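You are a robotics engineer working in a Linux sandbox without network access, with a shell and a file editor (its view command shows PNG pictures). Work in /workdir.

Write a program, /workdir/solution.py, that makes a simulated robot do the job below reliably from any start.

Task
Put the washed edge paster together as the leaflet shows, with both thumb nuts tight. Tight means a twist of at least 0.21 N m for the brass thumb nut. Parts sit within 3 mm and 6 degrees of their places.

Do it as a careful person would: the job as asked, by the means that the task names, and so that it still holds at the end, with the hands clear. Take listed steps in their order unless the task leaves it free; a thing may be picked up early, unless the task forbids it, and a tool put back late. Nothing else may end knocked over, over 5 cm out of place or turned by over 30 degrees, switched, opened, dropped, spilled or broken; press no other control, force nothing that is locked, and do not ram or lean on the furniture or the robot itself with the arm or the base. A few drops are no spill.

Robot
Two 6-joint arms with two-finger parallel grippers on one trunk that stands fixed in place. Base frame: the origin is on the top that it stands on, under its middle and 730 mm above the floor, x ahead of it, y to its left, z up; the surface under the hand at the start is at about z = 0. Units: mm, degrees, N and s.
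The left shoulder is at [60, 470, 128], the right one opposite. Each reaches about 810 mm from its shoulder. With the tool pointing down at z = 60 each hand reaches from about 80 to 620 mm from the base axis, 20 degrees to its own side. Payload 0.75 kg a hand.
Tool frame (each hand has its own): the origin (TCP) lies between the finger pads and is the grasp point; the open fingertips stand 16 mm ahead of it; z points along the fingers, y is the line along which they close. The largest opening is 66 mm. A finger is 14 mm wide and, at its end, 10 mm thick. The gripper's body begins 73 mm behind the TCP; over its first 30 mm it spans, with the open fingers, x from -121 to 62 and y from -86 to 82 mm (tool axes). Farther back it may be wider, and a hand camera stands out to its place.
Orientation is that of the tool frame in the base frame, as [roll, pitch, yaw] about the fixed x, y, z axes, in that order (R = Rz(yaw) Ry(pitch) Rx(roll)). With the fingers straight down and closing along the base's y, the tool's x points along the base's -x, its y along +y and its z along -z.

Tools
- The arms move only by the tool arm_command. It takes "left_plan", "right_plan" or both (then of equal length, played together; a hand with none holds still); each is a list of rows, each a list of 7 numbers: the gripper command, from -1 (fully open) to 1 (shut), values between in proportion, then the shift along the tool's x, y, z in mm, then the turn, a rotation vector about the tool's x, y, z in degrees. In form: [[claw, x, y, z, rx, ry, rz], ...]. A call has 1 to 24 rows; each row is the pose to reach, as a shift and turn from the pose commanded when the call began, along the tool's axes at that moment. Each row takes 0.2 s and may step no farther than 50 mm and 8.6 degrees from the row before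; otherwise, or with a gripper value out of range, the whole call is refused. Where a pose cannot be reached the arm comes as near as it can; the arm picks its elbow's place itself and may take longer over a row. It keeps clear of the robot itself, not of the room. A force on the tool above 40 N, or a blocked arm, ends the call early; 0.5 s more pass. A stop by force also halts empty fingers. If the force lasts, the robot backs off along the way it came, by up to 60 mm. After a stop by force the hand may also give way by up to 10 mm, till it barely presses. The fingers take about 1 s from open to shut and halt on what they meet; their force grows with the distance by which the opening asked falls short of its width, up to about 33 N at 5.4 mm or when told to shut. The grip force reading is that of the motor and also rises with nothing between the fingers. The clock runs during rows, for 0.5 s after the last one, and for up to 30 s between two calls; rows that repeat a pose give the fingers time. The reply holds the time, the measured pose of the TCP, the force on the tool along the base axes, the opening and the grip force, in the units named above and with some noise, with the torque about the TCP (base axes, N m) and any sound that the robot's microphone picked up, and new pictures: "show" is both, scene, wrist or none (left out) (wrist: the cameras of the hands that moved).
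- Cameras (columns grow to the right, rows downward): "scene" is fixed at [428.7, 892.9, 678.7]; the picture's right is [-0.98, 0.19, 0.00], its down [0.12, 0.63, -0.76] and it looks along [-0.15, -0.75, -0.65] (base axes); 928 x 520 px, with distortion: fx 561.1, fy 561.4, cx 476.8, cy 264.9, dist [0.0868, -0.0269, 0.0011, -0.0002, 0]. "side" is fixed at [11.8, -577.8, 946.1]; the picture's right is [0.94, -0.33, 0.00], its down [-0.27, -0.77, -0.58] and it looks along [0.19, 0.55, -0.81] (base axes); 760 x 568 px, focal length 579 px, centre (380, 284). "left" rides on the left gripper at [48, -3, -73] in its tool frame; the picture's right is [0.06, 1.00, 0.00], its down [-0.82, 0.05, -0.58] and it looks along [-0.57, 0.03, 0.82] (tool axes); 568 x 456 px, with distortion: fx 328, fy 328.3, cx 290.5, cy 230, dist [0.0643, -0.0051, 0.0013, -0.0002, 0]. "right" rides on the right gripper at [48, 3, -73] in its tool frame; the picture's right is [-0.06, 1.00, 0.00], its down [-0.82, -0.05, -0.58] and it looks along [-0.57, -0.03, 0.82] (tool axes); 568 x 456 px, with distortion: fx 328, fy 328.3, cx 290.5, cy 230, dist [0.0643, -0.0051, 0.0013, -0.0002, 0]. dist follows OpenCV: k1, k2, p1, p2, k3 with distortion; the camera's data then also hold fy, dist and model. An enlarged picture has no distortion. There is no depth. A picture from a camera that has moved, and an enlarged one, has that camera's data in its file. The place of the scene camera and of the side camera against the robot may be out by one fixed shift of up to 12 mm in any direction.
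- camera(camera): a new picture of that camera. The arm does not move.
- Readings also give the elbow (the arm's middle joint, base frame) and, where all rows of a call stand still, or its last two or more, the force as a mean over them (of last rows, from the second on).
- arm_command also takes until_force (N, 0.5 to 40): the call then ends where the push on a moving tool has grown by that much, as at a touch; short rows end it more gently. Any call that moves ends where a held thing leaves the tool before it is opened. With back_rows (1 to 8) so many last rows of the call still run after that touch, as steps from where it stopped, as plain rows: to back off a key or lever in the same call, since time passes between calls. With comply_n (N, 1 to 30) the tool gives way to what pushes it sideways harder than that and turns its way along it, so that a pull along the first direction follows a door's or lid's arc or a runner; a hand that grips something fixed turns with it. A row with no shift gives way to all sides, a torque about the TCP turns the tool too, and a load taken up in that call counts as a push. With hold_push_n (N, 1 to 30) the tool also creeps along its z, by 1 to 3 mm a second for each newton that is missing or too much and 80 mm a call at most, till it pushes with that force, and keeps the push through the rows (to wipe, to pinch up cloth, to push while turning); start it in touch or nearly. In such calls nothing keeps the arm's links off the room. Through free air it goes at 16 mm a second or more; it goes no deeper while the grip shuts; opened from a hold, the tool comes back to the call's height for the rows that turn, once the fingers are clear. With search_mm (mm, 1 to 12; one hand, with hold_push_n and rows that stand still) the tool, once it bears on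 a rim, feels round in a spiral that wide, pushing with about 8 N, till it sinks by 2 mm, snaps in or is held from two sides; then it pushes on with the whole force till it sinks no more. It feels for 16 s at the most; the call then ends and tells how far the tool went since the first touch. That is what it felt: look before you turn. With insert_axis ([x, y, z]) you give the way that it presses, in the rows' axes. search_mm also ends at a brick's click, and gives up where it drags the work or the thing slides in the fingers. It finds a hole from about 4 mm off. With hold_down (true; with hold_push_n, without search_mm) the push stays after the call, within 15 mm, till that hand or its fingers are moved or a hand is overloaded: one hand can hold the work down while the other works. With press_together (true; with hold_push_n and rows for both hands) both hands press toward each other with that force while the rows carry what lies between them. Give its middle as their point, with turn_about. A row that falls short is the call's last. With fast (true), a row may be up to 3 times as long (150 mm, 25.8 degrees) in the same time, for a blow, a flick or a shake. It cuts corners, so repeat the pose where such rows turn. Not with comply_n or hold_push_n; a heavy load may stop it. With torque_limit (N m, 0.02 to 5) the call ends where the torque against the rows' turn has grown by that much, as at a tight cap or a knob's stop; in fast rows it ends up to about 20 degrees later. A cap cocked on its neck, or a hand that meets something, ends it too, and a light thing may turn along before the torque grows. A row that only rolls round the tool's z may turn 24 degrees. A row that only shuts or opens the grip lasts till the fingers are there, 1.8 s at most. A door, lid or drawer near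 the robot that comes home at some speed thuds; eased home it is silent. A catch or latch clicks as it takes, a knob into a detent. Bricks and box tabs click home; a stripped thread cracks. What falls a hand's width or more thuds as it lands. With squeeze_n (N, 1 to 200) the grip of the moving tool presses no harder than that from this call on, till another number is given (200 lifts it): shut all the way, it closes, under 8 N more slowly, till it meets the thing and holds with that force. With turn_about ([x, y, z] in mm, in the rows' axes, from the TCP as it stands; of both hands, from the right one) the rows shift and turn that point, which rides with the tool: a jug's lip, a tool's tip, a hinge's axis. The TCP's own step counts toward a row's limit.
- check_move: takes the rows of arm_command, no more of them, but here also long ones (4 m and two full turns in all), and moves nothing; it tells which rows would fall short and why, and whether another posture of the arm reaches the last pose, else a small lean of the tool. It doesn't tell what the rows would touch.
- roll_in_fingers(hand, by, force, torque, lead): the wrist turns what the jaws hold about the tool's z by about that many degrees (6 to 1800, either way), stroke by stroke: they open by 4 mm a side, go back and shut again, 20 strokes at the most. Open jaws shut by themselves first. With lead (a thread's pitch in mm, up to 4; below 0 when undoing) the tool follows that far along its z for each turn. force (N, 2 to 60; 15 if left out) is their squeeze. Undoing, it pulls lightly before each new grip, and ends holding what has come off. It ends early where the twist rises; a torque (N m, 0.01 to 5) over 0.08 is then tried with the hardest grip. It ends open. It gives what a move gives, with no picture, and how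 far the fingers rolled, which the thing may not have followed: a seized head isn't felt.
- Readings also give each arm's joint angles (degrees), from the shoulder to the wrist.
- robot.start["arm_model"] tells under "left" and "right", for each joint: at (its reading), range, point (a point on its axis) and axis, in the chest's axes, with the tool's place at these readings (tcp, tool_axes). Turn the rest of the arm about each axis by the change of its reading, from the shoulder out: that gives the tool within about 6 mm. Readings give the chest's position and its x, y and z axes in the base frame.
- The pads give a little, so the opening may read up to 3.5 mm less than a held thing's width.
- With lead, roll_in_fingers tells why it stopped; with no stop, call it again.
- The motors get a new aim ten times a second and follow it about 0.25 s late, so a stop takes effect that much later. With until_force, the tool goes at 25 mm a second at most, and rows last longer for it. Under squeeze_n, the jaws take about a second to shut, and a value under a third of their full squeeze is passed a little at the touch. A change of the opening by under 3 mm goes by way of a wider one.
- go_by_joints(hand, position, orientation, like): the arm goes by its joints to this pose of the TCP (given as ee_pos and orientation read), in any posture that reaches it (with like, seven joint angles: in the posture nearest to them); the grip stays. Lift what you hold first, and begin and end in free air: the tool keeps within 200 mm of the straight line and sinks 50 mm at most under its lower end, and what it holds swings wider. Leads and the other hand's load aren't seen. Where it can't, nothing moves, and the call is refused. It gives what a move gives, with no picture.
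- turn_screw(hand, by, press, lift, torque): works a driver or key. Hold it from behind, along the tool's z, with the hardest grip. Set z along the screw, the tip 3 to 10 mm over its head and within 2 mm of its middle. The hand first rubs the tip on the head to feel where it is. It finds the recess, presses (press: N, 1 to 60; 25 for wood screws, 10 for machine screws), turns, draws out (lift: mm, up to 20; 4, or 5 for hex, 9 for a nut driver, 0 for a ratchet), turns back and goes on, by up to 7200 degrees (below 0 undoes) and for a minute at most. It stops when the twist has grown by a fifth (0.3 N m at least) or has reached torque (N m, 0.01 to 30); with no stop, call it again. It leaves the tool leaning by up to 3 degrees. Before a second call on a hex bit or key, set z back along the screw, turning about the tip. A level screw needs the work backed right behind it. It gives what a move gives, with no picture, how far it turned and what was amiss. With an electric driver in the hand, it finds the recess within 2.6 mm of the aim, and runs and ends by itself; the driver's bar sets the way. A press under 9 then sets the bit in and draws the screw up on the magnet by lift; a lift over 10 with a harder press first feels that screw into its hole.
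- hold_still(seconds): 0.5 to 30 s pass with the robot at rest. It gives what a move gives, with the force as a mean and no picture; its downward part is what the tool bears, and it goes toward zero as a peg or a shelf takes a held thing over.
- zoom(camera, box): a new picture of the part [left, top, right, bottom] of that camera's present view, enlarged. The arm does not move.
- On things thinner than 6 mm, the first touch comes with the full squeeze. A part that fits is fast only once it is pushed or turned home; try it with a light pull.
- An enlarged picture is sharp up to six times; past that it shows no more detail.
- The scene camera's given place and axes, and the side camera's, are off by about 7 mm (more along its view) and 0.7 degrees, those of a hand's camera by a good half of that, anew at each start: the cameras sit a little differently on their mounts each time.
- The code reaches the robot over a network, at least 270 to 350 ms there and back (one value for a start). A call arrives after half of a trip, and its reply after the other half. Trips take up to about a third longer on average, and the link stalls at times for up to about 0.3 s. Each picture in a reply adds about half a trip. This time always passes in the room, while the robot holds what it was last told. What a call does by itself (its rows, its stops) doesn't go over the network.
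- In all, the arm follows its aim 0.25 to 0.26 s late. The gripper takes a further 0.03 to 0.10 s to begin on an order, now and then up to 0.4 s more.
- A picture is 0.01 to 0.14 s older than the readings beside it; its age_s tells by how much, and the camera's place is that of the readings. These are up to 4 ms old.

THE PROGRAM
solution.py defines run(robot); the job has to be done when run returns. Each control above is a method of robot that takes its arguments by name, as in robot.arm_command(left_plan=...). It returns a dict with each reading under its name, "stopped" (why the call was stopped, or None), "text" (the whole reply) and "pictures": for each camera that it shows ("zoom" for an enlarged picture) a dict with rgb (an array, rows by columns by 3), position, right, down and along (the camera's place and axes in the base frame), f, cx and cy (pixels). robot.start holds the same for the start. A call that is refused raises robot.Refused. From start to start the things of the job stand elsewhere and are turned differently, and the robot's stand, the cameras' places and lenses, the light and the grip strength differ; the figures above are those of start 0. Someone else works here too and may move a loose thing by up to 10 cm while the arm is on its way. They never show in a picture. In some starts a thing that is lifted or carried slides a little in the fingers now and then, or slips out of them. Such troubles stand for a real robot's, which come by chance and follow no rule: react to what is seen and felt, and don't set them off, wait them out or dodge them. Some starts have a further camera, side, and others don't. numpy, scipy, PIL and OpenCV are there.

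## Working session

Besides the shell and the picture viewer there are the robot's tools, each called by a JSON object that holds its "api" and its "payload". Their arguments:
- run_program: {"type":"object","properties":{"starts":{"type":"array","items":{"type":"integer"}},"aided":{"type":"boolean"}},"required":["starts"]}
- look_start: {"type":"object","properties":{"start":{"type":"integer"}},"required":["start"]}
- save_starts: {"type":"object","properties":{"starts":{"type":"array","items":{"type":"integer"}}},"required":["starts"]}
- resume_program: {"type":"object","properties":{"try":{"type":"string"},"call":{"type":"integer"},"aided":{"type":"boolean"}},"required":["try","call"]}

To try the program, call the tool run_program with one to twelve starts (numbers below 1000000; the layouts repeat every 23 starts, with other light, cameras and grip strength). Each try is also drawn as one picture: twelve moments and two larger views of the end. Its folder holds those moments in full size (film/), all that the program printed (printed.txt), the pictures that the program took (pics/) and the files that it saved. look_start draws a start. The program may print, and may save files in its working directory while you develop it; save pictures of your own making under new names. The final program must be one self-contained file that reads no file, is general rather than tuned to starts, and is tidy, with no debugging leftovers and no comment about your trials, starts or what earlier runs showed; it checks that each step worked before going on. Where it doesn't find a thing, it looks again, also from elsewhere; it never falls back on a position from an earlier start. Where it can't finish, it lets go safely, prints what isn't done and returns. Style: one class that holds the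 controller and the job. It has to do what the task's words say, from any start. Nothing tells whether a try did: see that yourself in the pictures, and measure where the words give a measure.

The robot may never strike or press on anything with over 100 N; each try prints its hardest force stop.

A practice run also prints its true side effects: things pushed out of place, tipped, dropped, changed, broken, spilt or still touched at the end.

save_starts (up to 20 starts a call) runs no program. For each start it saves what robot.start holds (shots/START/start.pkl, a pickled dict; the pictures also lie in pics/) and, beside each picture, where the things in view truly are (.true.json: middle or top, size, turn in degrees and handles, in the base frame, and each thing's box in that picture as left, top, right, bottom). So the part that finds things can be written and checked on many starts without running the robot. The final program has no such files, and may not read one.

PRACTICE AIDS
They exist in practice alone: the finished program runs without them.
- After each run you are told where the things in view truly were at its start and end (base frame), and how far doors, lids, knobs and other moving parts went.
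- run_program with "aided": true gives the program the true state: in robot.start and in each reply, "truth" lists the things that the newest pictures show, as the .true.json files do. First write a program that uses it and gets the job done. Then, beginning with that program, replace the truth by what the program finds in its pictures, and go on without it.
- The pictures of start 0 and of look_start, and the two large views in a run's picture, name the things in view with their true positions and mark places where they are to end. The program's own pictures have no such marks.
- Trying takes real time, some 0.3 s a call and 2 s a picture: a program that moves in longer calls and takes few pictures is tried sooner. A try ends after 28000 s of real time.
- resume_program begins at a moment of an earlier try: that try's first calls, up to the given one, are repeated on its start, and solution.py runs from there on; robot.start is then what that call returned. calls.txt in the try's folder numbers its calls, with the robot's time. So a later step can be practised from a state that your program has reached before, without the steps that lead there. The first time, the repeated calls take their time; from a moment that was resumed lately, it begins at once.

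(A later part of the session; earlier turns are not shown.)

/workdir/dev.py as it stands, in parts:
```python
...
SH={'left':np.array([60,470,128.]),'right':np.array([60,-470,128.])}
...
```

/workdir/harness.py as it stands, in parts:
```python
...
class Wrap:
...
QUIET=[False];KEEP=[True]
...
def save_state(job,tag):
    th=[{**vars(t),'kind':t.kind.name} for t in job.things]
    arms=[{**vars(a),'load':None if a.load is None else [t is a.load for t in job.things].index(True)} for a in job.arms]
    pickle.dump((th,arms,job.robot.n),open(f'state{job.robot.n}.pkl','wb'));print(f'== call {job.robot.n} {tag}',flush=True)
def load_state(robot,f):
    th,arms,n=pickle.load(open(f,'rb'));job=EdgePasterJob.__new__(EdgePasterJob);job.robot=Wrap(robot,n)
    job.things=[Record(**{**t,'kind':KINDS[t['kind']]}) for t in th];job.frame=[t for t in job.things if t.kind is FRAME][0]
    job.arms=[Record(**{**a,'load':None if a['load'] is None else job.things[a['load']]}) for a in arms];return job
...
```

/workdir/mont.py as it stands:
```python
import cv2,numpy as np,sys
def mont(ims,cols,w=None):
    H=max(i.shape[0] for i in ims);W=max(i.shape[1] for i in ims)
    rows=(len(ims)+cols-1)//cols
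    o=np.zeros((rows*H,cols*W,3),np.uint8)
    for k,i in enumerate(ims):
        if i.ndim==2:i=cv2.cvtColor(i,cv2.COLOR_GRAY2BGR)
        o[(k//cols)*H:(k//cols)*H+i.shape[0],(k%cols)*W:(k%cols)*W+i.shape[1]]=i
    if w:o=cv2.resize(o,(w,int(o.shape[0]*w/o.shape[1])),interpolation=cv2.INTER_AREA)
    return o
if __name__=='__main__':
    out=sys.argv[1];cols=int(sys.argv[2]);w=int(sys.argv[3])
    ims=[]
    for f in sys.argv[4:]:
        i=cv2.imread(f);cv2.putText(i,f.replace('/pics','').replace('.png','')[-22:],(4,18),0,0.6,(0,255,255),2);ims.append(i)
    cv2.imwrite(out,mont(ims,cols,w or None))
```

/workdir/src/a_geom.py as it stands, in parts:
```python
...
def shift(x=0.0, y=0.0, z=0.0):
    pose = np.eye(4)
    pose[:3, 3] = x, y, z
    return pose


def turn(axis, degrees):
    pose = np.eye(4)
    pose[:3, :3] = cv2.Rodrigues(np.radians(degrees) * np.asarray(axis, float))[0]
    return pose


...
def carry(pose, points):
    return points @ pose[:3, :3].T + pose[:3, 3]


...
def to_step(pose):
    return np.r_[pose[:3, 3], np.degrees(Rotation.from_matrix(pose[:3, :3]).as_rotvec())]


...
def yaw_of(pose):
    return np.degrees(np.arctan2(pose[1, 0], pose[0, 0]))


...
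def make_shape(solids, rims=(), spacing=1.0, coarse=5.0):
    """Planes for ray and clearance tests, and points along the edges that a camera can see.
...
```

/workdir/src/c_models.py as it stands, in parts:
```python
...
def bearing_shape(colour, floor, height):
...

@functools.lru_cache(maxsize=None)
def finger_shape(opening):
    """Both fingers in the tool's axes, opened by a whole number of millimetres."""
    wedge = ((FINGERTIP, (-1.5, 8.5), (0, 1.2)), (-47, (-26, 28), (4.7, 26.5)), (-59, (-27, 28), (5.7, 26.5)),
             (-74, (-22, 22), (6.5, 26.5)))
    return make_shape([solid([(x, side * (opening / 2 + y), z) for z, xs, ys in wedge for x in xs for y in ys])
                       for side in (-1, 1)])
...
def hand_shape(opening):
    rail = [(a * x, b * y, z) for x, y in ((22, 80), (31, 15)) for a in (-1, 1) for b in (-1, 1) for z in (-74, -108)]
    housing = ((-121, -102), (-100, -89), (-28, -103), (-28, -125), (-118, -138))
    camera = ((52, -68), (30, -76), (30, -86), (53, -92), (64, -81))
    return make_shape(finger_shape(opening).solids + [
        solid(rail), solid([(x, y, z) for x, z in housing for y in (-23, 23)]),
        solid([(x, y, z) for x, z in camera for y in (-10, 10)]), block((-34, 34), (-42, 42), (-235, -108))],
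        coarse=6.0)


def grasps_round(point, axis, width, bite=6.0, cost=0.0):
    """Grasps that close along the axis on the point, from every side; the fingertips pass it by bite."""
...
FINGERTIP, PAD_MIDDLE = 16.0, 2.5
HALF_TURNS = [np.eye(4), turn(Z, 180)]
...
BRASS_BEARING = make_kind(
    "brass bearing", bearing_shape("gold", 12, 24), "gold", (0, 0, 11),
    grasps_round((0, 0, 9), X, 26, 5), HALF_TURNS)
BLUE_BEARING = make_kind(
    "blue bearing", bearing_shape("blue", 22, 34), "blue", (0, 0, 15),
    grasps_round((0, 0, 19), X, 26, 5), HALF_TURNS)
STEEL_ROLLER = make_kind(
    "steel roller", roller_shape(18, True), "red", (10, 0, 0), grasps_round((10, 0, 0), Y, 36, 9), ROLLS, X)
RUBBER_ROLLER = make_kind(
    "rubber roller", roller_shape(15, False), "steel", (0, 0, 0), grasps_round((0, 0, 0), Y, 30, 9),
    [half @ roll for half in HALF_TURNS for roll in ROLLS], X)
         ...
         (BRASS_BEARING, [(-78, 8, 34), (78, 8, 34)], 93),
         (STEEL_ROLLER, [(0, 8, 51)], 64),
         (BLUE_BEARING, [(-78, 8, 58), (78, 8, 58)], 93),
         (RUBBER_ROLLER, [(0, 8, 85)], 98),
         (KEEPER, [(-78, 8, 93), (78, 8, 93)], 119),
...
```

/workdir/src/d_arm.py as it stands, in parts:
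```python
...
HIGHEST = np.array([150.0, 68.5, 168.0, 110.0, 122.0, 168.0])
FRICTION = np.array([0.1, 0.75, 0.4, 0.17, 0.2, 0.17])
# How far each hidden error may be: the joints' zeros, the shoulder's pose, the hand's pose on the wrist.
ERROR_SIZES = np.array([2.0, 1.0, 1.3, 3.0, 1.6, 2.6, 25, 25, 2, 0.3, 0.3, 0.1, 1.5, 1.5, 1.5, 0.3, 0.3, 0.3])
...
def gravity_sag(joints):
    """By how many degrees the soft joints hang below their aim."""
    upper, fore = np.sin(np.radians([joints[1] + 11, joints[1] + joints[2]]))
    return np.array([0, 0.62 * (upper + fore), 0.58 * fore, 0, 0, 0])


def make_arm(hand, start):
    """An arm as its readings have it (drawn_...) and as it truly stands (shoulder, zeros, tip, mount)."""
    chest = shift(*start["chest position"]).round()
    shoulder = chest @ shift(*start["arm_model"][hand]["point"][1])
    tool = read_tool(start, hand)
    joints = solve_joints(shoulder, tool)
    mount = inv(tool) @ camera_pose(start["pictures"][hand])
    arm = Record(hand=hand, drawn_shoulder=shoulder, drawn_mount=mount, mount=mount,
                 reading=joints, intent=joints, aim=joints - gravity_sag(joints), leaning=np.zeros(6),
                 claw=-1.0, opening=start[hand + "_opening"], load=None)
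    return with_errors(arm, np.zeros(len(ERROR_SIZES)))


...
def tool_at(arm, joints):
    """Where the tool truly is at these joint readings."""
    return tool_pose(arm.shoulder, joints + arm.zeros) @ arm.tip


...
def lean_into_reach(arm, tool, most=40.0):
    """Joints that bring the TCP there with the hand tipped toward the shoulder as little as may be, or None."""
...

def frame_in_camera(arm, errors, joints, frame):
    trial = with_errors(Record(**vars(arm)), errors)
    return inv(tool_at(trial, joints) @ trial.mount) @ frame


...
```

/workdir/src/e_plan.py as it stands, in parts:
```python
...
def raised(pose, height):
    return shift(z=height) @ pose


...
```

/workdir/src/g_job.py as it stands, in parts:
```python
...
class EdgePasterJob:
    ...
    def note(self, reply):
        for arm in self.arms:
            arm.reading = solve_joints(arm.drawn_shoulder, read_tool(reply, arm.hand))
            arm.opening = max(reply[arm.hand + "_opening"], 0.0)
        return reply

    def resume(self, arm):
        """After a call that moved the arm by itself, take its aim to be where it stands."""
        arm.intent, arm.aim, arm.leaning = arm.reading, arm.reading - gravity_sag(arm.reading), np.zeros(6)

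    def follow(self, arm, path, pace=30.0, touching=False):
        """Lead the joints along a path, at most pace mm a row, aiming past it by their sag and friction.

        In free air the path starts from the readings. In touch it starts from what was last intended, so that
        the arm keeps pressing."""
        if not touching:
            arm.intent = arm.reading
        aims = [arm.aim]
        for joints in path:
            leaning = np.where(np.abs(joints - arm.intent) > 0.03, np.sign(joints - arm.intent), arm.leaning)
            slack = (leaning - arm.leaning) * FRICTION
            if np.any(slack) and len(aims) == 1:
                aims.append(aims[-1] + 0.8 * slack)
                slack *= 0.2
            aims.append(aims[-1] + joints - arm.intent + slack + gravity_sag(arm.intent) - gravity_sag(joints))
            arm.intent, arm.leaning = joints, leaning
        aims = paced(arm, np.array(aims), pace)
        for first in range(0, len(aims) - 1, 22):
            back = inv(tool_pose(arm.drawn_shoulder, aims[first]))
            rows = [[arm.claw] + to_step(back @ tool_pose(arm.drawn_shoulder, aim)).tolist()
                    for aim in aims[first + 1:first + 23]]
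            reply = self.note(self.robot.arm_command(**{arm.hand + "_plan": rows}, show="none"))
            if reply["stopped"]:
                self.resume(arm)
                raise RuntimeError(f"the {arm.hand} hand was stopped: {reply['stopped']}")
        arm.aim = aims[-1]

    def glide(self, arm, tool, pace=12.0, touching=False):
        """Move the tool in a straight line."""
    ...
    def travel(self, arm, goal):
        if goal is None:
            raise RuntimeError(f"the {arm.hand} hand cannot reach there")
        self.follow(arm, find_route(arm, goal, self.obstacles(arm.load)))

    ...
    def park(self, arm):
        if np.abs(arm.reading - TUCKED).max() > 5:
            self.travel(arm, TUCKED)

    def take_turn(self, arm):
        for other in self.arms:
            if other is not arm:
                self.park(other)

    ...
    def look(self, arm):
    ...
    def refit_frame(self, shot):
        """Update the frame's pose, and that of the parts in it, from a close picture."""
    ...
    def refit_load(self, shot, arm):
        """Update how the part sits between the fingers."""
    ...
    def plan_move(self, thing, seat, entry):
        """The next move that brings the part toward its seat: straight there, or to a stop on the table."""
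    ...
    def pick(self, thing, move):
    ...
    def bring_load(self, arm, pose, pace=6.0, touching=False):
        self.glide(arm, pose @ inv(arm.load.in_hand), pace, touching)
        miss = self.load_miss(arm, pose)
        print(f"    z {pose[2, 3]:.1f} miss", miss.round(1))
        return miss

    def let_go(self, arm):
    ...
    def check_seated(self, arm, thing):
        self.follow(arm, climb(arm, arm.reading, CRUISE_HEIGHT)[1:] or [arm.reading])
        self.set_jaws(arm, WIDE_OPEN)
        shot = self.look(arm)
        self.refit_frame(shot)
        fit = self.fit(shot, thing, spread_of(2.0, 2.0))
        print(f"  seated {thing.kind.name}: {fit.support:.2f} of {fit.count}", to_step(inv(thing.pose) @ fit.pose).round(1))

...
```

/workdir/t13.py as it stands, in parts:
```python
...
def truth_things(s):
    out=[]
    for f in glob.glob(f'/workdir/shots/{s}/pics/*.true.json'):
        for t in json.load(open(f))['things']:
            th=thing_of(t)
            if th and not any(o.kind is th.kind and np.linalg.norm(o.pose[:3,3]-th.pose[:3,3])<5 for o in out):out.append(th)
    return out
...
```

View /workdir/start0/pics/000_scene.png

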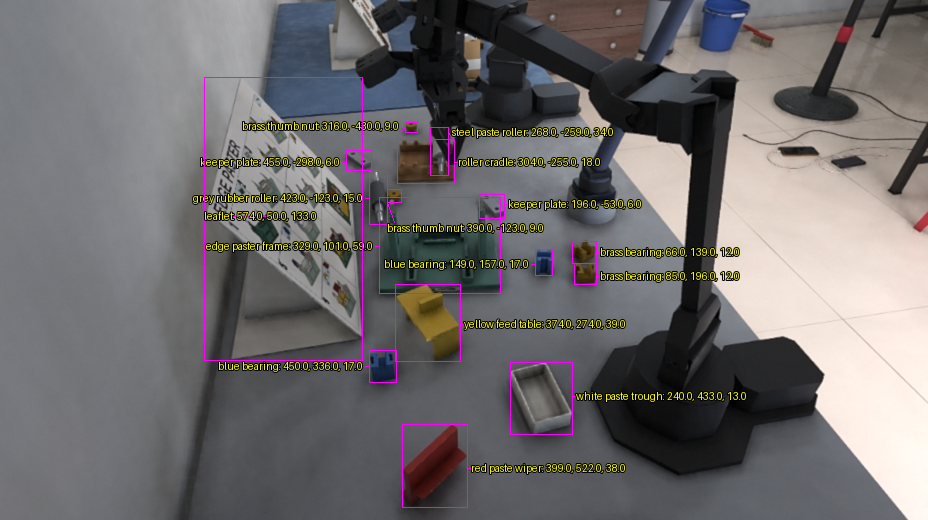

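```bash
cd /workdir; python3 - <<'E'
import re
p='src/c_models.py';s=open(p).read()
s=s.replace('''@functools.lru_cache(maxsize=None)
def finger_shape(opening):
    """Both fingers in the tool's axes, opened by a whole number of millimetres."""
    wedge = ((FINGERTIP, (-1.5, 8.5), (0, 1.2)), (-47, (-26, 28), (4.7, 26.5)), (-59, (-27, 28), (5.7, 26.5)),
             (-74, (-22, 22), (6.5, 26.5)))
''','''@functools.lru_cache(maxsize=None)
def finger_shape(opening, tip=((-1.5, 8.5), (0, 1.2))):
    """Both fingers in the tool's axes, opened by a whole number of millimetres."""
    wedge = ((FINGERTIP, *tip), (-47, (-26, 28), (4.7, 26.5)), (-59, (-27, 28), (5.7, 26.5)),
             (-74, (-22, 22), (6.5, 26.5)))
''')
s=s.replace("make_shape(finger_shape(opening).solids + [","make_shape(finger_shape(opening, ((-7, 8.5), (0, 10))).solids + [")
s=s.replace('bearing_shape("gold", 12, 24)','bearing_shape("gold", 12.5, 24)').replace('bearing_shape("blue", 22, 34)','bearing_shape("blue", 22.5, 34)')
s=s.replace("    grasps_round((0, 0, 19), X, 26, 5), HALF_TURNS)","    grasps_round((0, 0, 19), X, 26, 5) + grasps_round((0, 10, 27), X, 26, 5, 1.0), HALF_TURNS)")
s=s.replace("grasps_round((10, 0, 0), Y, 36, 9)","grasps_round((10, 0, 0), Y, 36, 7.5)").replace("grasps_round((0, 0, 0), Y, 30, 9)","grasps_round((0, 0, 0), Y, 30, 8)")
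s=s.replace("[(0, 8, 51)]","[(0, 8, 51.5)]").replace("[(0, 8, 85)]","[(0, 8, 85.5)]")
open(p,'w').write(s)
E
tail -n 60 runs/010_start1/printed.txt; sed -n 36,70p runs/010_start1/replies.txt | cut -c1-150; tail -3 runs/010_start1/calls.txt
```

```text
    z 87.3 miss [-0.   0.6  1.  -0.   0.1  0.3]
    z 31.3 miss [ 0.2  0.1  2.2 -0.   0.1  0.5]
    z 33.5 miss [ 0.2  0.4  0.7 -0.  -0.1  0.5]
[31]  frame: 0.75 of 400 [-0.4 -0.1 -0.3  0.  -0.   0. ]
[32]  seated brass bearing: 0.74 of 379 [ 0.1 -0.  -0.3  1.  -1.   0.2]
== call 113 brass bearing
steel roller: right hand, cost 1.0, to the frame
[33]  steel roller: 0.75 of 400 [ 2.7 -1.6 -4.5  0.9 -1.4  0.1]
  at the part [-0.  -0.3  1.2  0.3  0.3  0.2]
  closed to 35.3 on 36
[34]  held steel roller: 0.56 of 400 [-0.1 -0.8 -2.3 -0.2  0.6 -0.3] 35.3
    z 72.7 miss [-1.9  0.5 -1.1 -0.3  0.2 -0.2]
[35]  held steel roller: 0.73 of 280 [ 3.   0.7 -2.7  0.1  1.   0.5] 35.3
[36]  frame: 0.72 of 302 [ 0.1 -0.2  0.3 -0.5  0.1  0. ]
    z 70.3 miss [ 1.1  0.2 -1.  -0.1 -0.1 -0.1]
    z 68.3 miss [ 0.5 -0.2 -2.5 -0.  -0.2  0.1]
    z 66.8 miss [-0.8 -0.6 -0.9 -0.   0.2  0.1]
    z 65.8 miss [ 0.3  1.7  1.6  0.5 -0.2  0.1]
    z 58.3 miss [ 0.4 -1.1  1.8 -0.3 -0.1 -0.1]
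    z 48.3 miss [ 0.3  0.5  8.2  0.  -0.3 -0.1]
    z 76.3 miss [-0.7 -1.3 -2.9 -0.7  0.1  0. ]
    z 73.3 miss [-0.4  0.8  1.6 -0.1 -0.   0.1]
[37]  held steel roller: 0.69 of 300 [ 0.2  0.  -0.1  0.1  0.1  0. ] 35.3
[38]  frame: 0.68 of 301 [-0.2 -0.2  0.5 -0.4 -0.1 -0.1]
    z 70.5 miss [-0.3 -0.7  1.1  0.2 -0.2  0. ]
    z 68.5 miss [1.3 0.3 2.6 0.3 0.1 0. ]
    z 67.0 miss [ 1.7  0.1  0.1  0.3 -0.2 -0.4]
    z 66.0 miss [-1.  -0.6 -1.8 -0.5  0.2 -0.1]
    z 58.5 miss [-0.5  0.7  2.1  0.   0.  -0. ]
    z 48.5 miss [-0.1  0.7  7.6  0.1 -0.1  0. ]
    z 76.5 miss [-0.7 -0.6 -3.  -0.3  0.3  0.1]
    z 73.5 miss [ 1.3  0.3  0.4  0.2 -0.3 -0.1]
[39]  held steel roller: 0.76 of 263 [ 1.2  0.3 -1.   0.1  0.5  0.3] 35.3
[40]  frame: 0.71 of 291 [-0.5  0.3  0.3 -0.4 -0.1 -0. ]
    z 70.2 miss [-0.5  0.5  2.9  0.5 -0.1  0. ]
    z 68.2 miss [-0.6  0.   0.3 -0.1  0.   0.1]
    z 66.7 miss [-0.1 -0.   0.7 -0.1  0.   0.1]
    z 58.2 miss [ 0.5 -0.4 -0.1  0.1 -0.   0. ]
    z 48.2 miss [ 0.6 -0.   8.8  0.3 -0.1  0. ]
    z 76.2 miss [ 0.4 -1.  -5.  -0.5  0.  -0.1]
    z 73.2 miss [-0.4  0.8  1.4  0.4 -0.   0. ]
[41]  held steel roller: 0.69 of 301 [-1.1 -0.3  0.9 -0.  -0.4 -0.2] 35.3
[42]  frame: 0.69 of 300 [-0.1 -0.4  0.4 -0.4 -0.1 -0. ]
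    z 70.4 miss [ 0.  -0.9  0.9 -0.1  0.1  0. ]
    z 68.4 miss [ 0.4 -0.7  1.4 -0.1 -0.  -0.1]
    z 66.9 miss [-1.4  1.3  0.1 -0.  -0.   0.1]
    z 65.9 miss [ 0.1  1.5 -0.1  0.3  0.1  0.1]
    z 58.4 miss [ 1.4 -0.4  0.2  0.1 -0.2 -0.2]
    z 48.4 miss [ 1.6 -0.3  8.   0.1 -0.3 -0.1]
    z 76.4 miss [ 1.2 -1.1 -3.6 -0.5  0.  -0.1]
Traceback (most recent call last):
  File "solution.py", line 10, in run
    job.mount_part(kind,seat,entry);save_state(job,kind.name)
    ~~~~~~~~~~~~~~^^^^^^^^^^^^^^^^^
  File "/workdir/src/g_job.py", line 293, in mount_part
    self.insert(move.arm, seat, entry, twin)
    ~~~~~~~~~~~^^^^^^^^^^^^^^^^^^^^^^^^^^^^^
  File "/workdir/src/g_job.py", line 273, in insert
    raise RuntimeError(f"the {thing.kind.name} does not go in")
RuntimeError: the steel roller does not go in
53 arm_command t=123.7 left pos=[263.7, 13.0, 51.8] F=[-5.0, 9.2, -1.0] op=54.1 gf=29.6 stop=None 
54 arm_command t=126.0 left pos=[263.7, 12.9, 44.0] F=[1.0, -1.0, 2.1] op=54.1 gf=29.7 stop=None 
55 arm_command t=127.2 left pos=[263.9, 12.3, 42.6] F=[0.7, -1.1, 10.7] op=54.1 gf=30.1 stop=None 
56 arm_command t=129.2 left pos=[264.0, 12.2, 42.9] F=[1.9, -2.4, -2.9] op=54.1 gf=30.3 stop=None 
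57 arm_command t=131.3 left pos=[264.0, 12.1, 43.0] F=[1.2, -2.8, 1.4] op=59.8 gf=0.0 stop=None 
58 arm_command t=133.4 left pos=[263.5, 13.1, 62.1] F=[0.8, -0.6, -5.2] op=59.8 gf=0.0 stop=None 
59 arm_command t=135.4 left pos=[264.0, 12.8, 164.4] F=[-0.5, -0.9, -3.8] op=59.8 gf=0.0 stop=None 
60 arm_command t=136.9 left pos=[263.6, 13.4, 164.9] F=[-1.3, 2.1, -0.4] op=65.8 gf=0.1 stop=None 
62 arm_command t=143.8 left pos=[442.9, 49.8, 164.3] F=[-10.8, 12.2, -4.5] op=65.8 gf=0.1 stop=None 
63 arm_command t=146.2 left pos=[475.2, 66.4, 79.4] F=[-0.8, -0.1, 2.5] op=65.8 gf=0.0 stop=None 
65 arm_command t=148.5 left pos=[474.7, 67.1, 70.8] F=[6.7, -6.5, 3.0] op=40.0 gf=0.0 stop=None 
66 arm_command t=150.6 left pos=[472.1, 66.6, 34.9] F=[-10.5, 10.7, -0.7] op=40.0 gf=0.1 stop=None 
67 arm_command t=152.0 left pos=[471.9, 64.2, 43.2] F=[6.8, -6.7, -2.1] op=40.0 gf=0.0 stop=None 
68 arm_command t=153.1 left pos=[472.7, 65.8, 48.6] F=[14.6, -13.9, -0.6] op=40.0 gf=0.1 stop=None 
69 arm_command t=155.2 left pos=[472.5, 66.6, 24.7] F=[-3.9, 3.9, 1.6] op=40.0 gf=0.2 stop=None 
70 arm_command t=156.4 left pos=[473.4, 65.2, 17.5] F=[-1.0, 0.8, 2.9] op=40.0 gf=0.0 stop=None 
71 arm_command t=157.7 left pos=[472.8, 65.1, 16.6] F=[-2.3, 2.8, -2.9] op=40.0 gf=0.1 stop=None 
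72 arm_command t=158.9 left pos=[472.8, 64.9, 15.8] F=[13.4, -12.3, 0.8] op=25.6 gf=30.1 stop=None 
73 arm_command t=161.0 left pos=[471.5, 66.5, 33.5] F=[3.4, -4.9, -4.9] op=25.6 gf=30.2 stop=None 
75 arm_command t=166.7 left pos=[337.8, 13.8, 134.2] F=[9.8, -16.7, 1.3] op=25.6 gf=30.0 stop=None 
76 arm_command t=168.8 left pos=[338.1, 14.8, 119.6] F=[9.7, -15.2, 1.0] op=25.6 gf=29.9 stop=None 
78 arm_command t=171.1 left pos=[338.0, 15.0, 115.0] F=[8.0, -15.3, 0.0] op=25.6 gf=30.4 stop=None 
79 arm_command t=172.1 left pos=[337.2, 15.9, 114.5] F=[9.1, -16.2, 0.2] op=25.6 gf=29.9 stop=None 
80 arm_command t=173.3 left pos=[338.5, 15.6, 116.1] F=[-7.8, 12.9, -3.3] op=25.6 gf=30.2 stop=None 
81 arm_command t=175.8 left pos=[338.8, 15.2, 104.2] F=[0.6, -0.6, 3.8] op=25.6 gf=29.8 stop=None 
82 arm_command t=179.5 left pos=[339.3, 15.1, 50.2] F=[2.5, -3.8, 11.9] op=25.6 gf=29.5 stop=None 
83 arm_command t=181.5 left pos=[339.3, 15.1, 50.3] F=[4.3, -5.9, -2.5] op=25.6 gf=29.7 stop=None 
84 arm_command t=183.5 left pos=[339.3, 15.1, 50.3] F=[-0.1, 0.0, -0.3] op=30.6 gf=0.1 stop=None 
85 arm_command t=186.0 left pos=[338.9, 14.9, 77.7] F=[1.2, -1.6, -5.9] op=30.6 gf=0.1 stop=None 
86 arm_command t=187.4 left pos=[339.4, 14.4, 159.9] F=[-7.6, 11.4, -3.9] op=30.6 gf=0.1 stop=None 
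87 arm_command t=189.7 left pos=[339.3, 14.5, 160.3] F=[3.9, -5.1, 3.3] op=65.7 gf=0.1 stop=None 
89 arm_command t=195.5 left pos=[378.8, 363.9, 64.0] F=[0.8, -0.7, 3.2] op=65.7 gf=0.1 stop=None 
91 arm_command t=197.8 left pos=[379.1, 365.4, 63.1] F=[0.0, -0.3, 2.9] op=39.5 gf=0.2 stop=None 
92 arm_command t=199.1 left pos=[378.7, 363.0, 48.4] F=[1.5, -0.6, 3.0] op=39.5 gf=0.0 stop=None 
93 arm_command t=200.6 left pos=[379.6, 362.2, 21.7] F=[1.9, 0.0, 2.6] op=39.5 gf=0.0 stop=None 
161 323.0 s arm_command
162 324.5 s arm_command
163 327.3 s arm_command
```

```bash
cd /workdir; cat > t15.py <<'E'
exec(open('/workdir/t13.py').read().split("if __name__")[0])
for s in range(23):
    F=[t for t in truth_things(s) if t.kind is FRAME][0].pose
    d=[[np.linalg.norm(carry(F,np.array([x,31,0]))[:2]-SH[h][:2]) for h in SH] for x in(-78,78)]
    print(s,F[:2,3].round(),round(yaw_of(F)),np.round(d).tolist(),'<<<' if np.min(d,1).max()>565 else '')
E
python3 t15.py
```

```text
0 [329. 101.] 171 [[535.0, 629.0], [430.0, 583.0]] 
1 [258.  18.] -174 [[551.0, 542.0], [506.0, 466.0]] 
2 [359.  34.] 97 [[587.0, 506.0], [445.0, 633.0]] 
3 [ 352. -127.] -91 [[612.0, 531.0], [748.0, 416.0]] 
4 [229. -85.] -10 [[520.0, 440.0], [594.0, 474.0]] 
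5 [311. -67.] -90 [[539.0, 558.0], [677.0, 430.0]] 
6 [312. -50.] -90 [[525.0, 573.0], [662.0, 444.0]] 
7 [273.  30.] -84 [[430.0, 627.0], [573.0, 495.0]] 
8 [ 312. -100.] -90 [[568.0, 530.0], [707.0, 407.0]] 
9 [322. -98.] -86 [[566.0, 536.0], [709.0, 421.0]] 
10 [267. -78.] -85 [[522.0, 526.0], [669.0, 400.0]] 
11 [354.  -1.] -6 [[485.0, 553.0], [584.0, 618.0]] <<<
12 [ 196. -177.] 2 [[621.0, 326.0], [649.0, 390.0]] 
13 [323. -22.] -102 [[523.0, 603.0], [638.0, 458.0]] 
14 [400. -23.] 103 [[662.0, 490.0], [515.0, 593.0]] 
15 [337. -14.] -111 [[538.0, 616.0], [632.0, 464.0]] 
16 [314.  30.] -89 [[459.0, 644.0], [591.0, 510.0]] 
17 [186. -66.] -22 [[482.0, 467.0], [576.0, 455.0]] 
18 [ 312. -108.] 4 [[579.0, 424.0], [633.0, 516.0]] 
19 [293. -74.] -3 [[533.0, 459.0], [604.0, 526.0]] 
20 [259.  20.] -172 [[547.0, 548.0], [507.0, 466.0]] 
21 [224.   8.] 106 [[567.0, 424.0], [411.0, 556.0]] 
22 [294.  24.] -85 [[448.0, 630.0], [588.0, 499.0]] 
```

```bash
cd /workdir; python3 - <<'E'
p='src/d_arm.py';s=open(p).read()
s=s.replace("FRICTION = np.array([0.1, 0.75, 0.4, 0.17, 0.2, 0.17])\n","")
s=s.replace('''def make_arm(hand, start):''','''def friction_lag(joints):
    """By how many degrees, at the least, friction holds the joints back."""
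    return 0.55 * np.abs(gravity_sag(joints)) + (0.08, 0.06, 0.06, 0.14, 0.16, 0.14)


def make_arm(hand, start):''')
s=s.replace('''def frame_in_camera(''','''def fine_step(arm, tool, point):
    """Joints that bring a point of the tool to where this pose has it.

    The three heavy joints cannot make a small step well, least of all backward: the others make up for them."""
    goal = lean_into_reach(arm, tool)
    if goal is None:
        return None
    now, change = tool_at(arm, arm.reading), goal - arm.reading
    nudged = [tool_at(arm, arm.reading + nudge) for nudge in 0.01 * np.eye(6)]
    effects = np.array([np.r_[carry(pose, point) - carry(now, point), to_step(pose @ inv(now))[3:]]
                        for pose in nudged]).T / 0.01
    levers, weighted = np.linalg.norm(effects[:3], axis=0), effects * np.c_[[5, 5, 1.3, 2.5, 2.5, 2.5]]
    wanted, free = weighted @ change, np.ones(6, bool)
    for _ in range(3):
        free[:3] &= (np.abs(change) * levers > np.where(change * arm.leaning < 0, 2.0, 0.6))[:3]
        change = np.zeros(6)
        change[free] = np.linalg.lstsq(weighted[:, free], wanted, rcond=1e-2)[0]
    return arm.reading + change


def frame_in_camera(''')
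open(p,'w').write(s)
p='src/g_job.py';s=open(p).read()
s=s.replace("slack = (leaning - arm.leaning) * FRICTION","slack = (leaning - arm.leaning) * friction_lag(joints)")
open(p,'w').write(s)
E
cat >> harness.py <<'E'
_follow=EdgePasterJob.follow;JLOG=[]
def _logged(self,arm,path,*a,**k):
    before=(arm.reading.copy(),arm.aim.copy(),arm.leaning.copy());_follow(self,arm,path,*a,**k)
    JLOG.append((arm.hand,*before,arm.intent.copy(),arm.reading.copy(),arm.aim.copy(),arm.leaning.copy(),None if not arm.load else arm.load.kind.name));pickle.dump(JLOG,open('jlog.pkl','wb'))
EdgePasterJob.follow=_logged
E
cat > solution.py <<'E'
exec(open('/workdir/harness.py').read())
def run(robot):
    job=EdgePasterJob(Wrap(robot));rng=np.random.default_rng(0)
    job.things=[]
    for arm in job.arms: job.park(arm)
    for arm in job.arms:
        job.take_turn(arm);sg=1 if arm.hand=='left' else -1
        for k in range(7):
            a=np.radians(rng.uniform(10,70));r=rng.uniform(330,560)
            T=shift(60+r*np.cos(a),sg*(470-r*np.sin(a)),150)@turn(Z,rng.uniform(-90,90)-sg*np.degrees(a))@DOWN
            if T[0,3]>430: T[0,3]=430
            job.travel(arm,lean_into_reach(arm,raised(T,25)));out=[]
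            job.glide(arm,raised(T,10))
            T=shift(*rng.normal(size=2)*1.0,0)@T
            for h in (6,3,1.5,1.5,1.5,-3):
                job.follow(arm,[fine_step(arm,raised(T,h),np.array([0,0,20.]))],6.0)
                n=tool_at(arm,arm.reading);m=carry(n,np.array([0,0,20.]))-carry(raised(T,h),np.array([0,0,20.]))
                out.append(f'{np.hypot(*m[:2]):.1f}/{m[2]:.1f}/{np.linalg.norm(to_step(inv(n)@T)[3:]):.1f}')
            print(arm.hand,round(r),*out)
E
```

```text
(no output)
```

{"api": "run_program", "payload": {"starts": [1,7], "aided": true}}

```text
start 1: the program ran to its end; ended at 178 s after 117 calls; force stops 0; side effects: none; picture: runs/012_start1/film.png
truly, at the start (base frame, mm): edge paster frame middle [258.0, 18.0, 59.0], turned -174.0 degrees; white paste trough middle [294.0, 238.0, 13.0], turned 25.0 degrees; brass bearing middle [377.0, 366.0, 12.0], turned 37.0 degrees; blue bearing middle [167.0, 364.0, 17.0], turned -93.0 degrees; keeper plate middle [425.0, -7.0, 6.0], turned 124.0 degrees; brass bearing middle [477.0, 65.0, 12.0], turned -82.0 degrees; blue bearing middle [404.0, 167.0, 17.0], turned 2.0 degrees; keeper plate middle [200.0, -279.0, 6.0], turned -2.0 degrees; steel paste roller middle [394.0, -250.0, 34.0], turned -84.0 degrees; grey rubber roller middle [188.0, -175.0, 15.0], turned 178.0 degrees; red paste wiper middle [196.0, 202.0, 38.0], turned -109.0 degrees; yellow feed table middle [426.0, 255.0, 39.0], turned 19.0 degrees; brass thumb nut middle [305.0, -253.0, 9.0], turned -25.0 degrees; brass thumb nut middle [218.0, -108.0, 9.0], turned -156.0 degrees; roller cradle middle [428.0, -236.0, 18.0], turned -84.0 degrees; leaflet middle [624.0, 6.0, 133.0], turned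 -90.0 degrees
truly, at the end (base frame, mm): edge paster frame middle [258.0, 18.0, 59.0], turned -174.0 degrees; white paste trough middle [294.0, 238.0, 13.0], turned 25.0 degrees; brass bearing middle [377.0, 366.0, 12.0], turned 37.0 degrees; blue bearing middle [167.0, 364.0, 17.0], turned -93.0 degrees; keeper plate middle [425.0, -7.0, 6.0], turned 124.0 degrees; brass bearing middle [477.0, 65.0, 12.0], turned -82.0 degrees; blue bearing middle [404.0, 167.0, 17.0], turned 2.0 degrees; keeper plate middle [200.0, -279.0, 6.0], turned -2.0 degrees; steel paste roller middle [394.0, -250.0, 34.0], turned -84.0 degrees; grey rubber roller middle [188.0, -175.0, 15.0], turned 178.0 degrees; red paste wiper middle [196.0, 202.0, 38.0], turned -109.0 degrees; yellow feed table middle [426.0, 255.0, 39.0], turned 19.0 degrees; brass thumb nut middle [305.0, -253.0, 9.0], turned -25.0 degrees; brass thumb nut middle [218.0, -108.0, 9.0], turned -156.0 degrees; roller cradle middle [428.0, -236.0, 18.0], turned -84.0 degrees; letter a block middle [323.0, 586.0, 14.0], turned -90.0 degrees
left 392 0.7/-0.2/0.2 0.2/-1.4/0.1 0.3/-0.8/0.5 0.4/-0.9/0.1 0.8/-1.1/0.6 1.2/1.8/0.3
left 470 0.8/0.1/0.2 0.9/-0.6/0.4 0.7/-2.1/0.3 1.7/-3.7/0.7 0.8/-3.3/0.6 2.4/3.5/0.6
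left 331 1.1/-0.3/0.9 0.7/0.6/0.0 0.9/0.0/0.1 0.7/-1.3/0.5 0.5/-1.8/0.4 0.7/0.6/0.4
left 529 1.6/0.2/0.3 0.9/0.2/0.9 1.0/-2.5/0.3 0.4/-1.3/0.1 0.4/2.5/0.6 0.7/0.9/0.5
left 359 0.8/0.2/0.1 0.8/1.0/0.1 1.1/-1.0/0.7 0.6/-1.5/0.6 1.0/-1.4/0.2 1.2/1.1/0.7
left 559 0.8/1.2/0.2 0.8/-2.5/0.4 1.1/-1.3/0.2 1.0/-1.5/0.5 0.4/-1.9/0.3 0.8/1.4/0.3
left 419 0.6/0.3/0.4 1.5/-1.4/0.5 0.8/-0.6/0.2 1.1/-0.6/0.3 1.6/-1.3/0.6 1.0/0.9/0.3
right 442 1.0/0.6/0.1 0.1/0.3/0.4 0.4/-0.1/0.4 0.7/-1.6/0.4 0.3/-1.8/0.4 1.3/2.2/0.4
right 404 0.4/1.8/0.4 0.6/0.3/0.3 1.4/-1.4/0.5 0.9/-2.2/0.3 0.6/-2.2/0.0 1.8/1.5/0.4
right 382 0.4/1.1/0.4 0.6/0.1/0.4 0.5/-0.6/0.5 0.6/-1.7/0.6 0.6/-1.9/0.4 0.9/1.2/0.4
right 385 0.1/-0.4/0.1 0.0/0.3/0.2 0.1/0.3/0.2 0.1/0.0/0.1 0.2/-0.2/0.1 0.5/1.2/0.1
right 434 0.9/0.2/0.4 0.8/-1.2/0.5 0.7/0.0/0.4 0.1/-1.1/0.1 0.2/-1.0/0.1 0.7/1.5/0.4
right 376 1.3/-0.1/0.4 0.5/-1.5/0.1 0.5/-0.2/0.2 0.8/-0.9/0.3 0.8/-1.1/0.4 0.8/2.1/0.3
right 376 0.9/-1.2/0.2 0.3/0.2/0.2 0.6/-0.6/0.2 0.2/-1.2/0.4 1.6/-0.2/0.1 1.0/-1.3/0.7

start 7: the program ran to its end; ended at 175 s after 117 calls; force stops 0; side effects: none; picture: runs/012_start7/film.png
truly, at the start (base frame, mm): edge paster frame middle [273.0, 30.0, 59.0], turned -84.0 degrees; white paste trough middle [323.0, 211.0, 13.0], turned -137.0 degrees; brass bearing middle [106.0, 115.0, 12.0], turned -137.0 degrees; blue bearing middle [460.0, 172.0, 17.0], turned -15.0 degrees; keeper plate middle [98.0, -148.0, 6.0], turned 147.0 degrees; brass bearing middle [432.0, 106.0, 12.0], turned -115.0 degrees; blue bearing middle [236.0, 441.0, 17.0], turned 174.0 degrees; keeper plate middle [453.0, -172.0, 6.0], turned 122.0 degrees; steel paste roller middle [515.0, -338.0, 26.0], turned -29.0 degrees; grey rubber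 roller middle [188.0, -289.0, 15.0], turned 51.0 degrees; red paste wiper middle [289.0, 321.0, 38.0], turned 142.0 degrees; yellow feed table middle [468.0, 333.0, 39.0], turned -123.0 degrees; brass thumb nut middle [377.0, -154.0, 9.0], turned -80.0 degrees; brass thumb nut middle [139.0, -272.0, 9.0], turned -27.0 degrees; roller cradle middle [420.0, -310.0, 18.0], turned -90.0 degrees; leaflet middle [625.0, 33.0, 133.0], turned -90.0 degrees
truly, at the end (base frame, mm): edge paster frame middle [273.0, 30.0, 59.0], turned -84.0 degrees; white paste trough middle [323.0, 211.0, 13.0], turned -137.0 degrees; brass bearing middle [106.0, 115.0, 12.0], turned -137.0 degrees; blue bearing middle [460.0, 172.0, 17.0], turned -15.0 degrees; keeper plate middle [98.0, -148.0, 6.0], turned 147.0 degrees; brass bearing middle [432.0, 106.0, 12.0], turned -115.0 degrees; blue bearing middle [236.0, 441.0, 17.0], turned 174.0 degrees; keeper plate middle [453.0, -172.0, 6.0], turned 122.0 degrees; steel paste roller middle [515.0, -338.0, 26.0], turned -29.0 degrees; grey rubber roller middle [188.0, -289.0, 15.0], turned 51.0 degrees; red paste wiper middle [289.0, 321.0, 38.0], turned 142.0 degrees; yellow feed table middle [468.0, 333.0, 39.0], turned -123.0 degrees; brass thumb nut middle [377.0, -154.0, 9.0], turned -80.0 degrees; brass thumb nut middle [139.0, -272.0, 9.0], turned -27.0 degrees; roller cradle middle [420.0, -310.0, 18.0], turned -90.0 degrees; letter a block middle [323.0, 586.0, 14.0], turned -90.0 degrees
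left 392 1.4/0.1/0.2 1.1/-0.8/0.1 0.5/-1.6/0.4 0.4/-1.8/0.5 0.4/-1.9/0.5 0.9/0.5/0.7
left 470 1.7/-2.7/0.7 1.6/0.1/0.4 0.1/0.0/0.4 0.2/0.1/0.5 0.5/0.2/0.4 0.4/-0.7/0.6
left 331 0.4/-0.5/0.1 0.5/-0.9/0.3 1.1/-1.5/0.3 0.5/0.7/0.2 0.8/1.4/0.2 0.4/0.8/0.7
left 529 1.0/-0.1/0.2 0.8/-0.7/0.5 0.8/-0.7/0.5 1.0/-1.5/0.6 0.7/-1.5/0.3 0.7/-0.1/0.6
left 359 0.3/0.3/0.3 0.3/-1.4/0.1 0.6/-0.5/0.3 0.5/-0.6/0.2 0.1/-0.8/0.1 0.2/1.6/0.4
left 559 0.1/-0.1/0.3 0.7/-0.8/0.4 0.4/-1.5/0.2 0.5/-2.3/0.3 0.6/-2.5/0.5 1.4/1.5/0.3
left 419 0.8/-0.7/0.2 0.4/-0.1/0.4 0.5/-0.7/0.4 1.0/-1.0/0.3 0.9/-1.0/0.0 1.2/0.3/0.2
right 442 1.6/0.0/0.4 1.5/-1.2/0.2 0.8/-0.1/0.1 0.3/-0.2/0.2 0.5/-0.5/0.2 0.8/1.8/0.1
right 404 0.3/-0.9/0.2 0.7/-0.4/0.3 0.5/0.3/0.2 0.1/-0.5/0.3 0.4/-0.7/0.6 0.7/1.9/0.4
right 382 0.8/0.2/0.4 1.7/0.5/0.2 0.3/-0.3/0.2 1.7/-1.5/0.6 0.3/-2.1/0.4 0.2/1.8/0.4
right 385 0.5/-0.9/0.2 0.9/0.1/0.3 0.4/-0.6/0.2 0.7/-1.2/0.6 0.9/-1.8/0.2 0.4/0.0/0.4
right 434 0.5/-0.1/0.5 2.7/0.6/0.2 0.9/-0.3/0.3 0.6/-1.5/0.1 0.6/-1.7/0.2 0.5/1.7/0.1
right 376 0.8/2.4/0.5 0.8/0.1/0.4 0.7/0.3/0.3 1.6/-1.0/0.5 0.6/-1.8/0.5 1.4/1.7/0.4
right 376 1.5/-0.1/0.1 0.7/-0.9/0.3 0.8/0.4/0.2 0.5/-0.1/0.7 0.7/-0.2/0.2 0.2/0.9/0.4
```

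```bash
cd /workdir; cat > t16.py <<'E'
exec(open('/workdir/dev.py').read())
L=pickle.load(open('runs/012_start1/jlog.pkl','rb'))
for k in list(range(9,26))+list(range(81,90)):
    h,r0,a0,l0,it,r1,a1,l1,ld=L[k]
    print(k,h[0],'daim',np.round(a1-a0,2),'dq',np.round(r1-r0,2),'aim-q',np.round(a1-r1,2), 'sag',gravity_sag(r1)[1:3].round(2))
E
python3 t16.py | sed 's/  */ /g'
```

```text
9 l daim [-0. 0.15 0.47 -0.5 -0.64 0.87] dq [-0.05 0.21 0.04 -0.43 -0.1 0.55] aim-q [-0.09 -0.6 0.05 -0.17 -0.53 0.31] sag [0.81 0.56]
10 l daim [ -16.46 14.23 -26.78 0.23 11.79 -124.14] dq [ -16.43 13.71 -25.1 -0.03 10.6 -123.58] aim-q [-0.12 -0.08 -1.63 0.09 0.65 -0.26] sag [0.96 0.58]
11 l daim [-0.03 0.83 2.45 0.54 -2.23 -0.28] dq [-0.02 0.89 1.48 0.41 -1.62 -0.54] aim-q [-0.13 -0.13 -0.66 0.22 0.04 0.01] sag [0.96 0.58]
12 l daim [-0.15 0.2 0.58 -0.43 -0.92 0.4 ] dq [-0.17 0.46 0.16 0. -0.62 0.13] aim-q [-0.11 -0.39 -0.24 -0.21 -0.26 0.27] sag [0.97 0.58]
13 l daim [-0. 0. 0.6 -0.11 -0.5 -0.32] dq [ 0.01 0.06 0.62 -0.34 -0.44 -0.06] aim-q [-0.11 -0.45 -0.26 0.02 -0.31 0.02] sag [0.97 0.58]
14 l daim [-0. 0. 0.18 0.5 -0.27 0.32] dq [ 0.03 -0. 0.58 0.35 -0.67 0.19] aim-q [-0.14 -0.44 -0.66 0.18 0.09 0.15] sag [0.96 0.58]
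15 l daim [ 0. 0. 0. -0.46 -0.06 -0.41] dq [-0.05 0.11 0.13 -0.26 0.2 -0.03] aim-q [-0.09 -0.56 -0.79 -0.03 -0.17 -0.23] sag [0.97 0.58]
16 l daim [ 0. -1.62 -0. 0.47 -0.4 -0.16] dq [-0. 0.04 -0.14 0.4 -0.21 -0.45] aim-q [-0.08 -2.22 -0.65 0.03 -0.37 0.05] sag [0.97 0.58]
17 l daim [ 0. -0.27 0.66 -0.49 -0.8 0.56] dq [-0.01 -0.36 0.13 -0.28 -0.82 0.22] aim-q [-0.08 -2.13 -0.12 -0.19 -0.35 0.38] sag [0.96 0.58]
18 l daim [ 6.17 -27.14 32.5 -0.03 -4.43 -23.05] dq [ 6.06 -27.61 32.3 -0.21 -4.63 -22.5 ] aim-q [ 0.03 -1.65 0.08 -0.01 -0.15 -0.17] sag [0.68 0.57]
19 l daim [-0.05 1.66 2.45 0.46 -2.66 -0.27] dq [ 0.13 0.5 2.58 0.41 -2.72 -0.56] aim-q [-0.15 -0.49 -0.05 0.03 -0.09 0.13] sag [0.68 0.56]
20 l daim [-0. 0.65 0.24 -1.01 -0.68 0.87] dq [ 0.03 0.65 0.31 -0.93 -0.52 1.26] aim-q [-0.18 -0.49 -0.12 -0.05 -0.25 -0.26] sag [0.68 0.56]
21 l daim [-0.51 0.15 0.36 0.97 -0.73 -1.39] dq [-0.46 0.05 0.35 0.69 -0.63 -1.23] aim-q [-0.23 -0.39 -0.11 0.23 -0.35 -0.41] sag [0.68 0.56]
22 l daim [ 0. 0.17 0.22 0.16 -0.39 -0.02] dq [-0.07 0.33 0.04 0.14 -0.32 -0.11] aim-q [-0.16 -0.55 0.07 0.26 -0.43 -0.33] sag [0.68 0.56]
23 l daim [ 0. 0. 0. 0.13 0.5 -0.02] dq [-0.19 -0.03 0.29 0.32 -0.08 -0.27] aim-q [ 0.02 -0.53 -0.22 0.07 0.15 -0.07] sag [0.68 0.56]
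24 l daim [ 0.52 -0. 0. -0.73 -0.46 0.77] dq [ 0.31 0.16 -0.08 -0.28 0.05 0.39] aim-q [ 0.22 -0.69 -0.13 -0.38 -0.37 0.31] sag [0.68 0.56]
25 l daim [ 0. 0. 0.54 -0.1 -0.82 0.05] dq [ 0.19 -0.06 0.49 -0.55 -0.84 0.34] aim-q [ 0.04 -0.62 -0.08 0.07 -0.35 0.02] sag [0.68 0.56]
81 r daim [-0. 0. -0. 0.39 -0.1 -0.7 ] dq [ 0. 0.01 0.03 -0. -0.03 -0.4 ] aim-q [ 0.01 -0.43 -0.31 0.02 -0.32 -0.29] sag [0.79 0.56]
82 r daim [ 0. 0. 0.51 0.11 -0.77 -0.01] dq [-0.01 0.12 0.12 -0.02 -0.46 -0.01] aim-q [ 0.02 -0.54 0.07 0.14 -0.63 -0.29] sag [0.79 0.56]
83 r daim [ -5.75 -1.92 -4.76 -0.64 5.32 -45.06] dq [ -5.58 -0.62 -3.87 -0.23 4.61 -45.11] aim-q [-0.16 -1.84 -0.82 -0.27 0.09 -0.24] sag [0.79 0.57]
84 r daim [-0.18 1.19 2.87 -0.13 -2.68 0.05] dq [-0.18 -0.03 1.77 -0.34 -2.03 -0.12] aim-q [-0.15 -0.62 0.28 -0.06 -0.56 -0.07] sag [0.79 0.57]
85 r daim [-0.18 0.25 1.1 0.49 -1.11 -0.02] dq [-0.25 0.21 1.22 0.3 -1.23 -0.11] aim-q [-0.09 -0.59 0.16 0.12 -0.44 0.02] sag [0.79 0.57]
86 r daim [ 0. 0.16 0.3 0.01 -0.42 0. ] dq [ 0.03 0.05 0.38 -0.04 -0.53 0.14] aim-q [-0.12 -0.48 0.08 0.18 -0.33 -0.12] sag [0.79 0.57]
87 r daim [ 0. 0.17 0.13 0. -0.17 -0.09] dq [ 0.01 0.08 0.19 0. -0.27 0.01] aim-q [-0.13 -0.39 0.02 0.18 -0.23 -0.22] sag [0.79 0.56]
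88 r daim [ 0. 0. 0. -0.01 0.02 -0.09] dq [-0.02 0.05 -0. 0.04 0.05 -0.02] aim-q [-0.11 -0.44 0.02 0.13 -0.26 -0.28] sag [0.79 0.56]
89 r daim [-0. 0. 0. -0.02 -0.02 -0.09] dq [-0.01 -0.01 0.05 0. -0.04 -0.01] aim-q [-0.1 -0.43 -0.03 0.11 -0.24 -0.36] sag [0.79 0.56]
```

```bash
cd /workdir; cat > solution.py <<'E'
exec(open('/workdir/harness.py').read())
def said(r): return ' '.join(l for l in r['text'].split('\n') if not l.startswith(('t:','left_','right_','chest','left joints','right joints')))
def run(robot):
    job=load_state(robot,'/workdir/runs/010_start1/state113.pkl');QUIET[0]=False
    for kind,seats,entry in (STEPS[7],STEPS[8]):
        seat=seats[0];thing=[t for t in job.things if t.kind is kind][0]
        move=job.plan_move(thing,seat,entry);arm=move.arm;twin=inv(job.frame.pose@shift(*seat))@move.leave
        print(kind.name,arm.hand,move.seat,move.cost)
        job.pick(thing,move)
        above=lambda h,d=(0,0): job.frame.pose@shift(seat[0]+d[0],seat[1]+d[1],h)@twin
        job.travel(arm,lean_into_reach(arm,above(entry+22)@inv(thing.in_hand)));save_state(job,'over')
        for d in ((2,0),(0,2),(-2,-2),(0,0)):
            job.bring_load(arm,above(entry+9,d));shot=job.look(arm);job.refit_load(shot,arm);job.refit_frame(shot)
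            job.bring_load(arm,above(entry+5,d));job.bring_load(arm,above(entry+2,d))
            t0=job.robot.last['t']
            down=-tool_at(arm,arm.reading)[2,:3]
            r=job.note(job.robot.arm_command(**{arm.hand+'_plan':[[arm.claw]+[0]*6]*2},hold_push_n=8,search_mm=4,insert_axis=down.tolist(),show='none'));job.resume(arm)
            print(d,round(r['t']-t0,1),said(r),r[arm.hand+'_wrist_force'],(inv(above(seat[2]))@tool_at(arm,arm.reading)@thing.in_hand)[:3,3])
            if d!=(0,0):
                job.glide(arm,raised(tool_at(arm,arm.reading),28),6.)
        job.let_go(arm);thing.pose,thing.seat=above(seat[2]),seat;job.check_seated(arm,thing)
E
```

```text
(no output)
```

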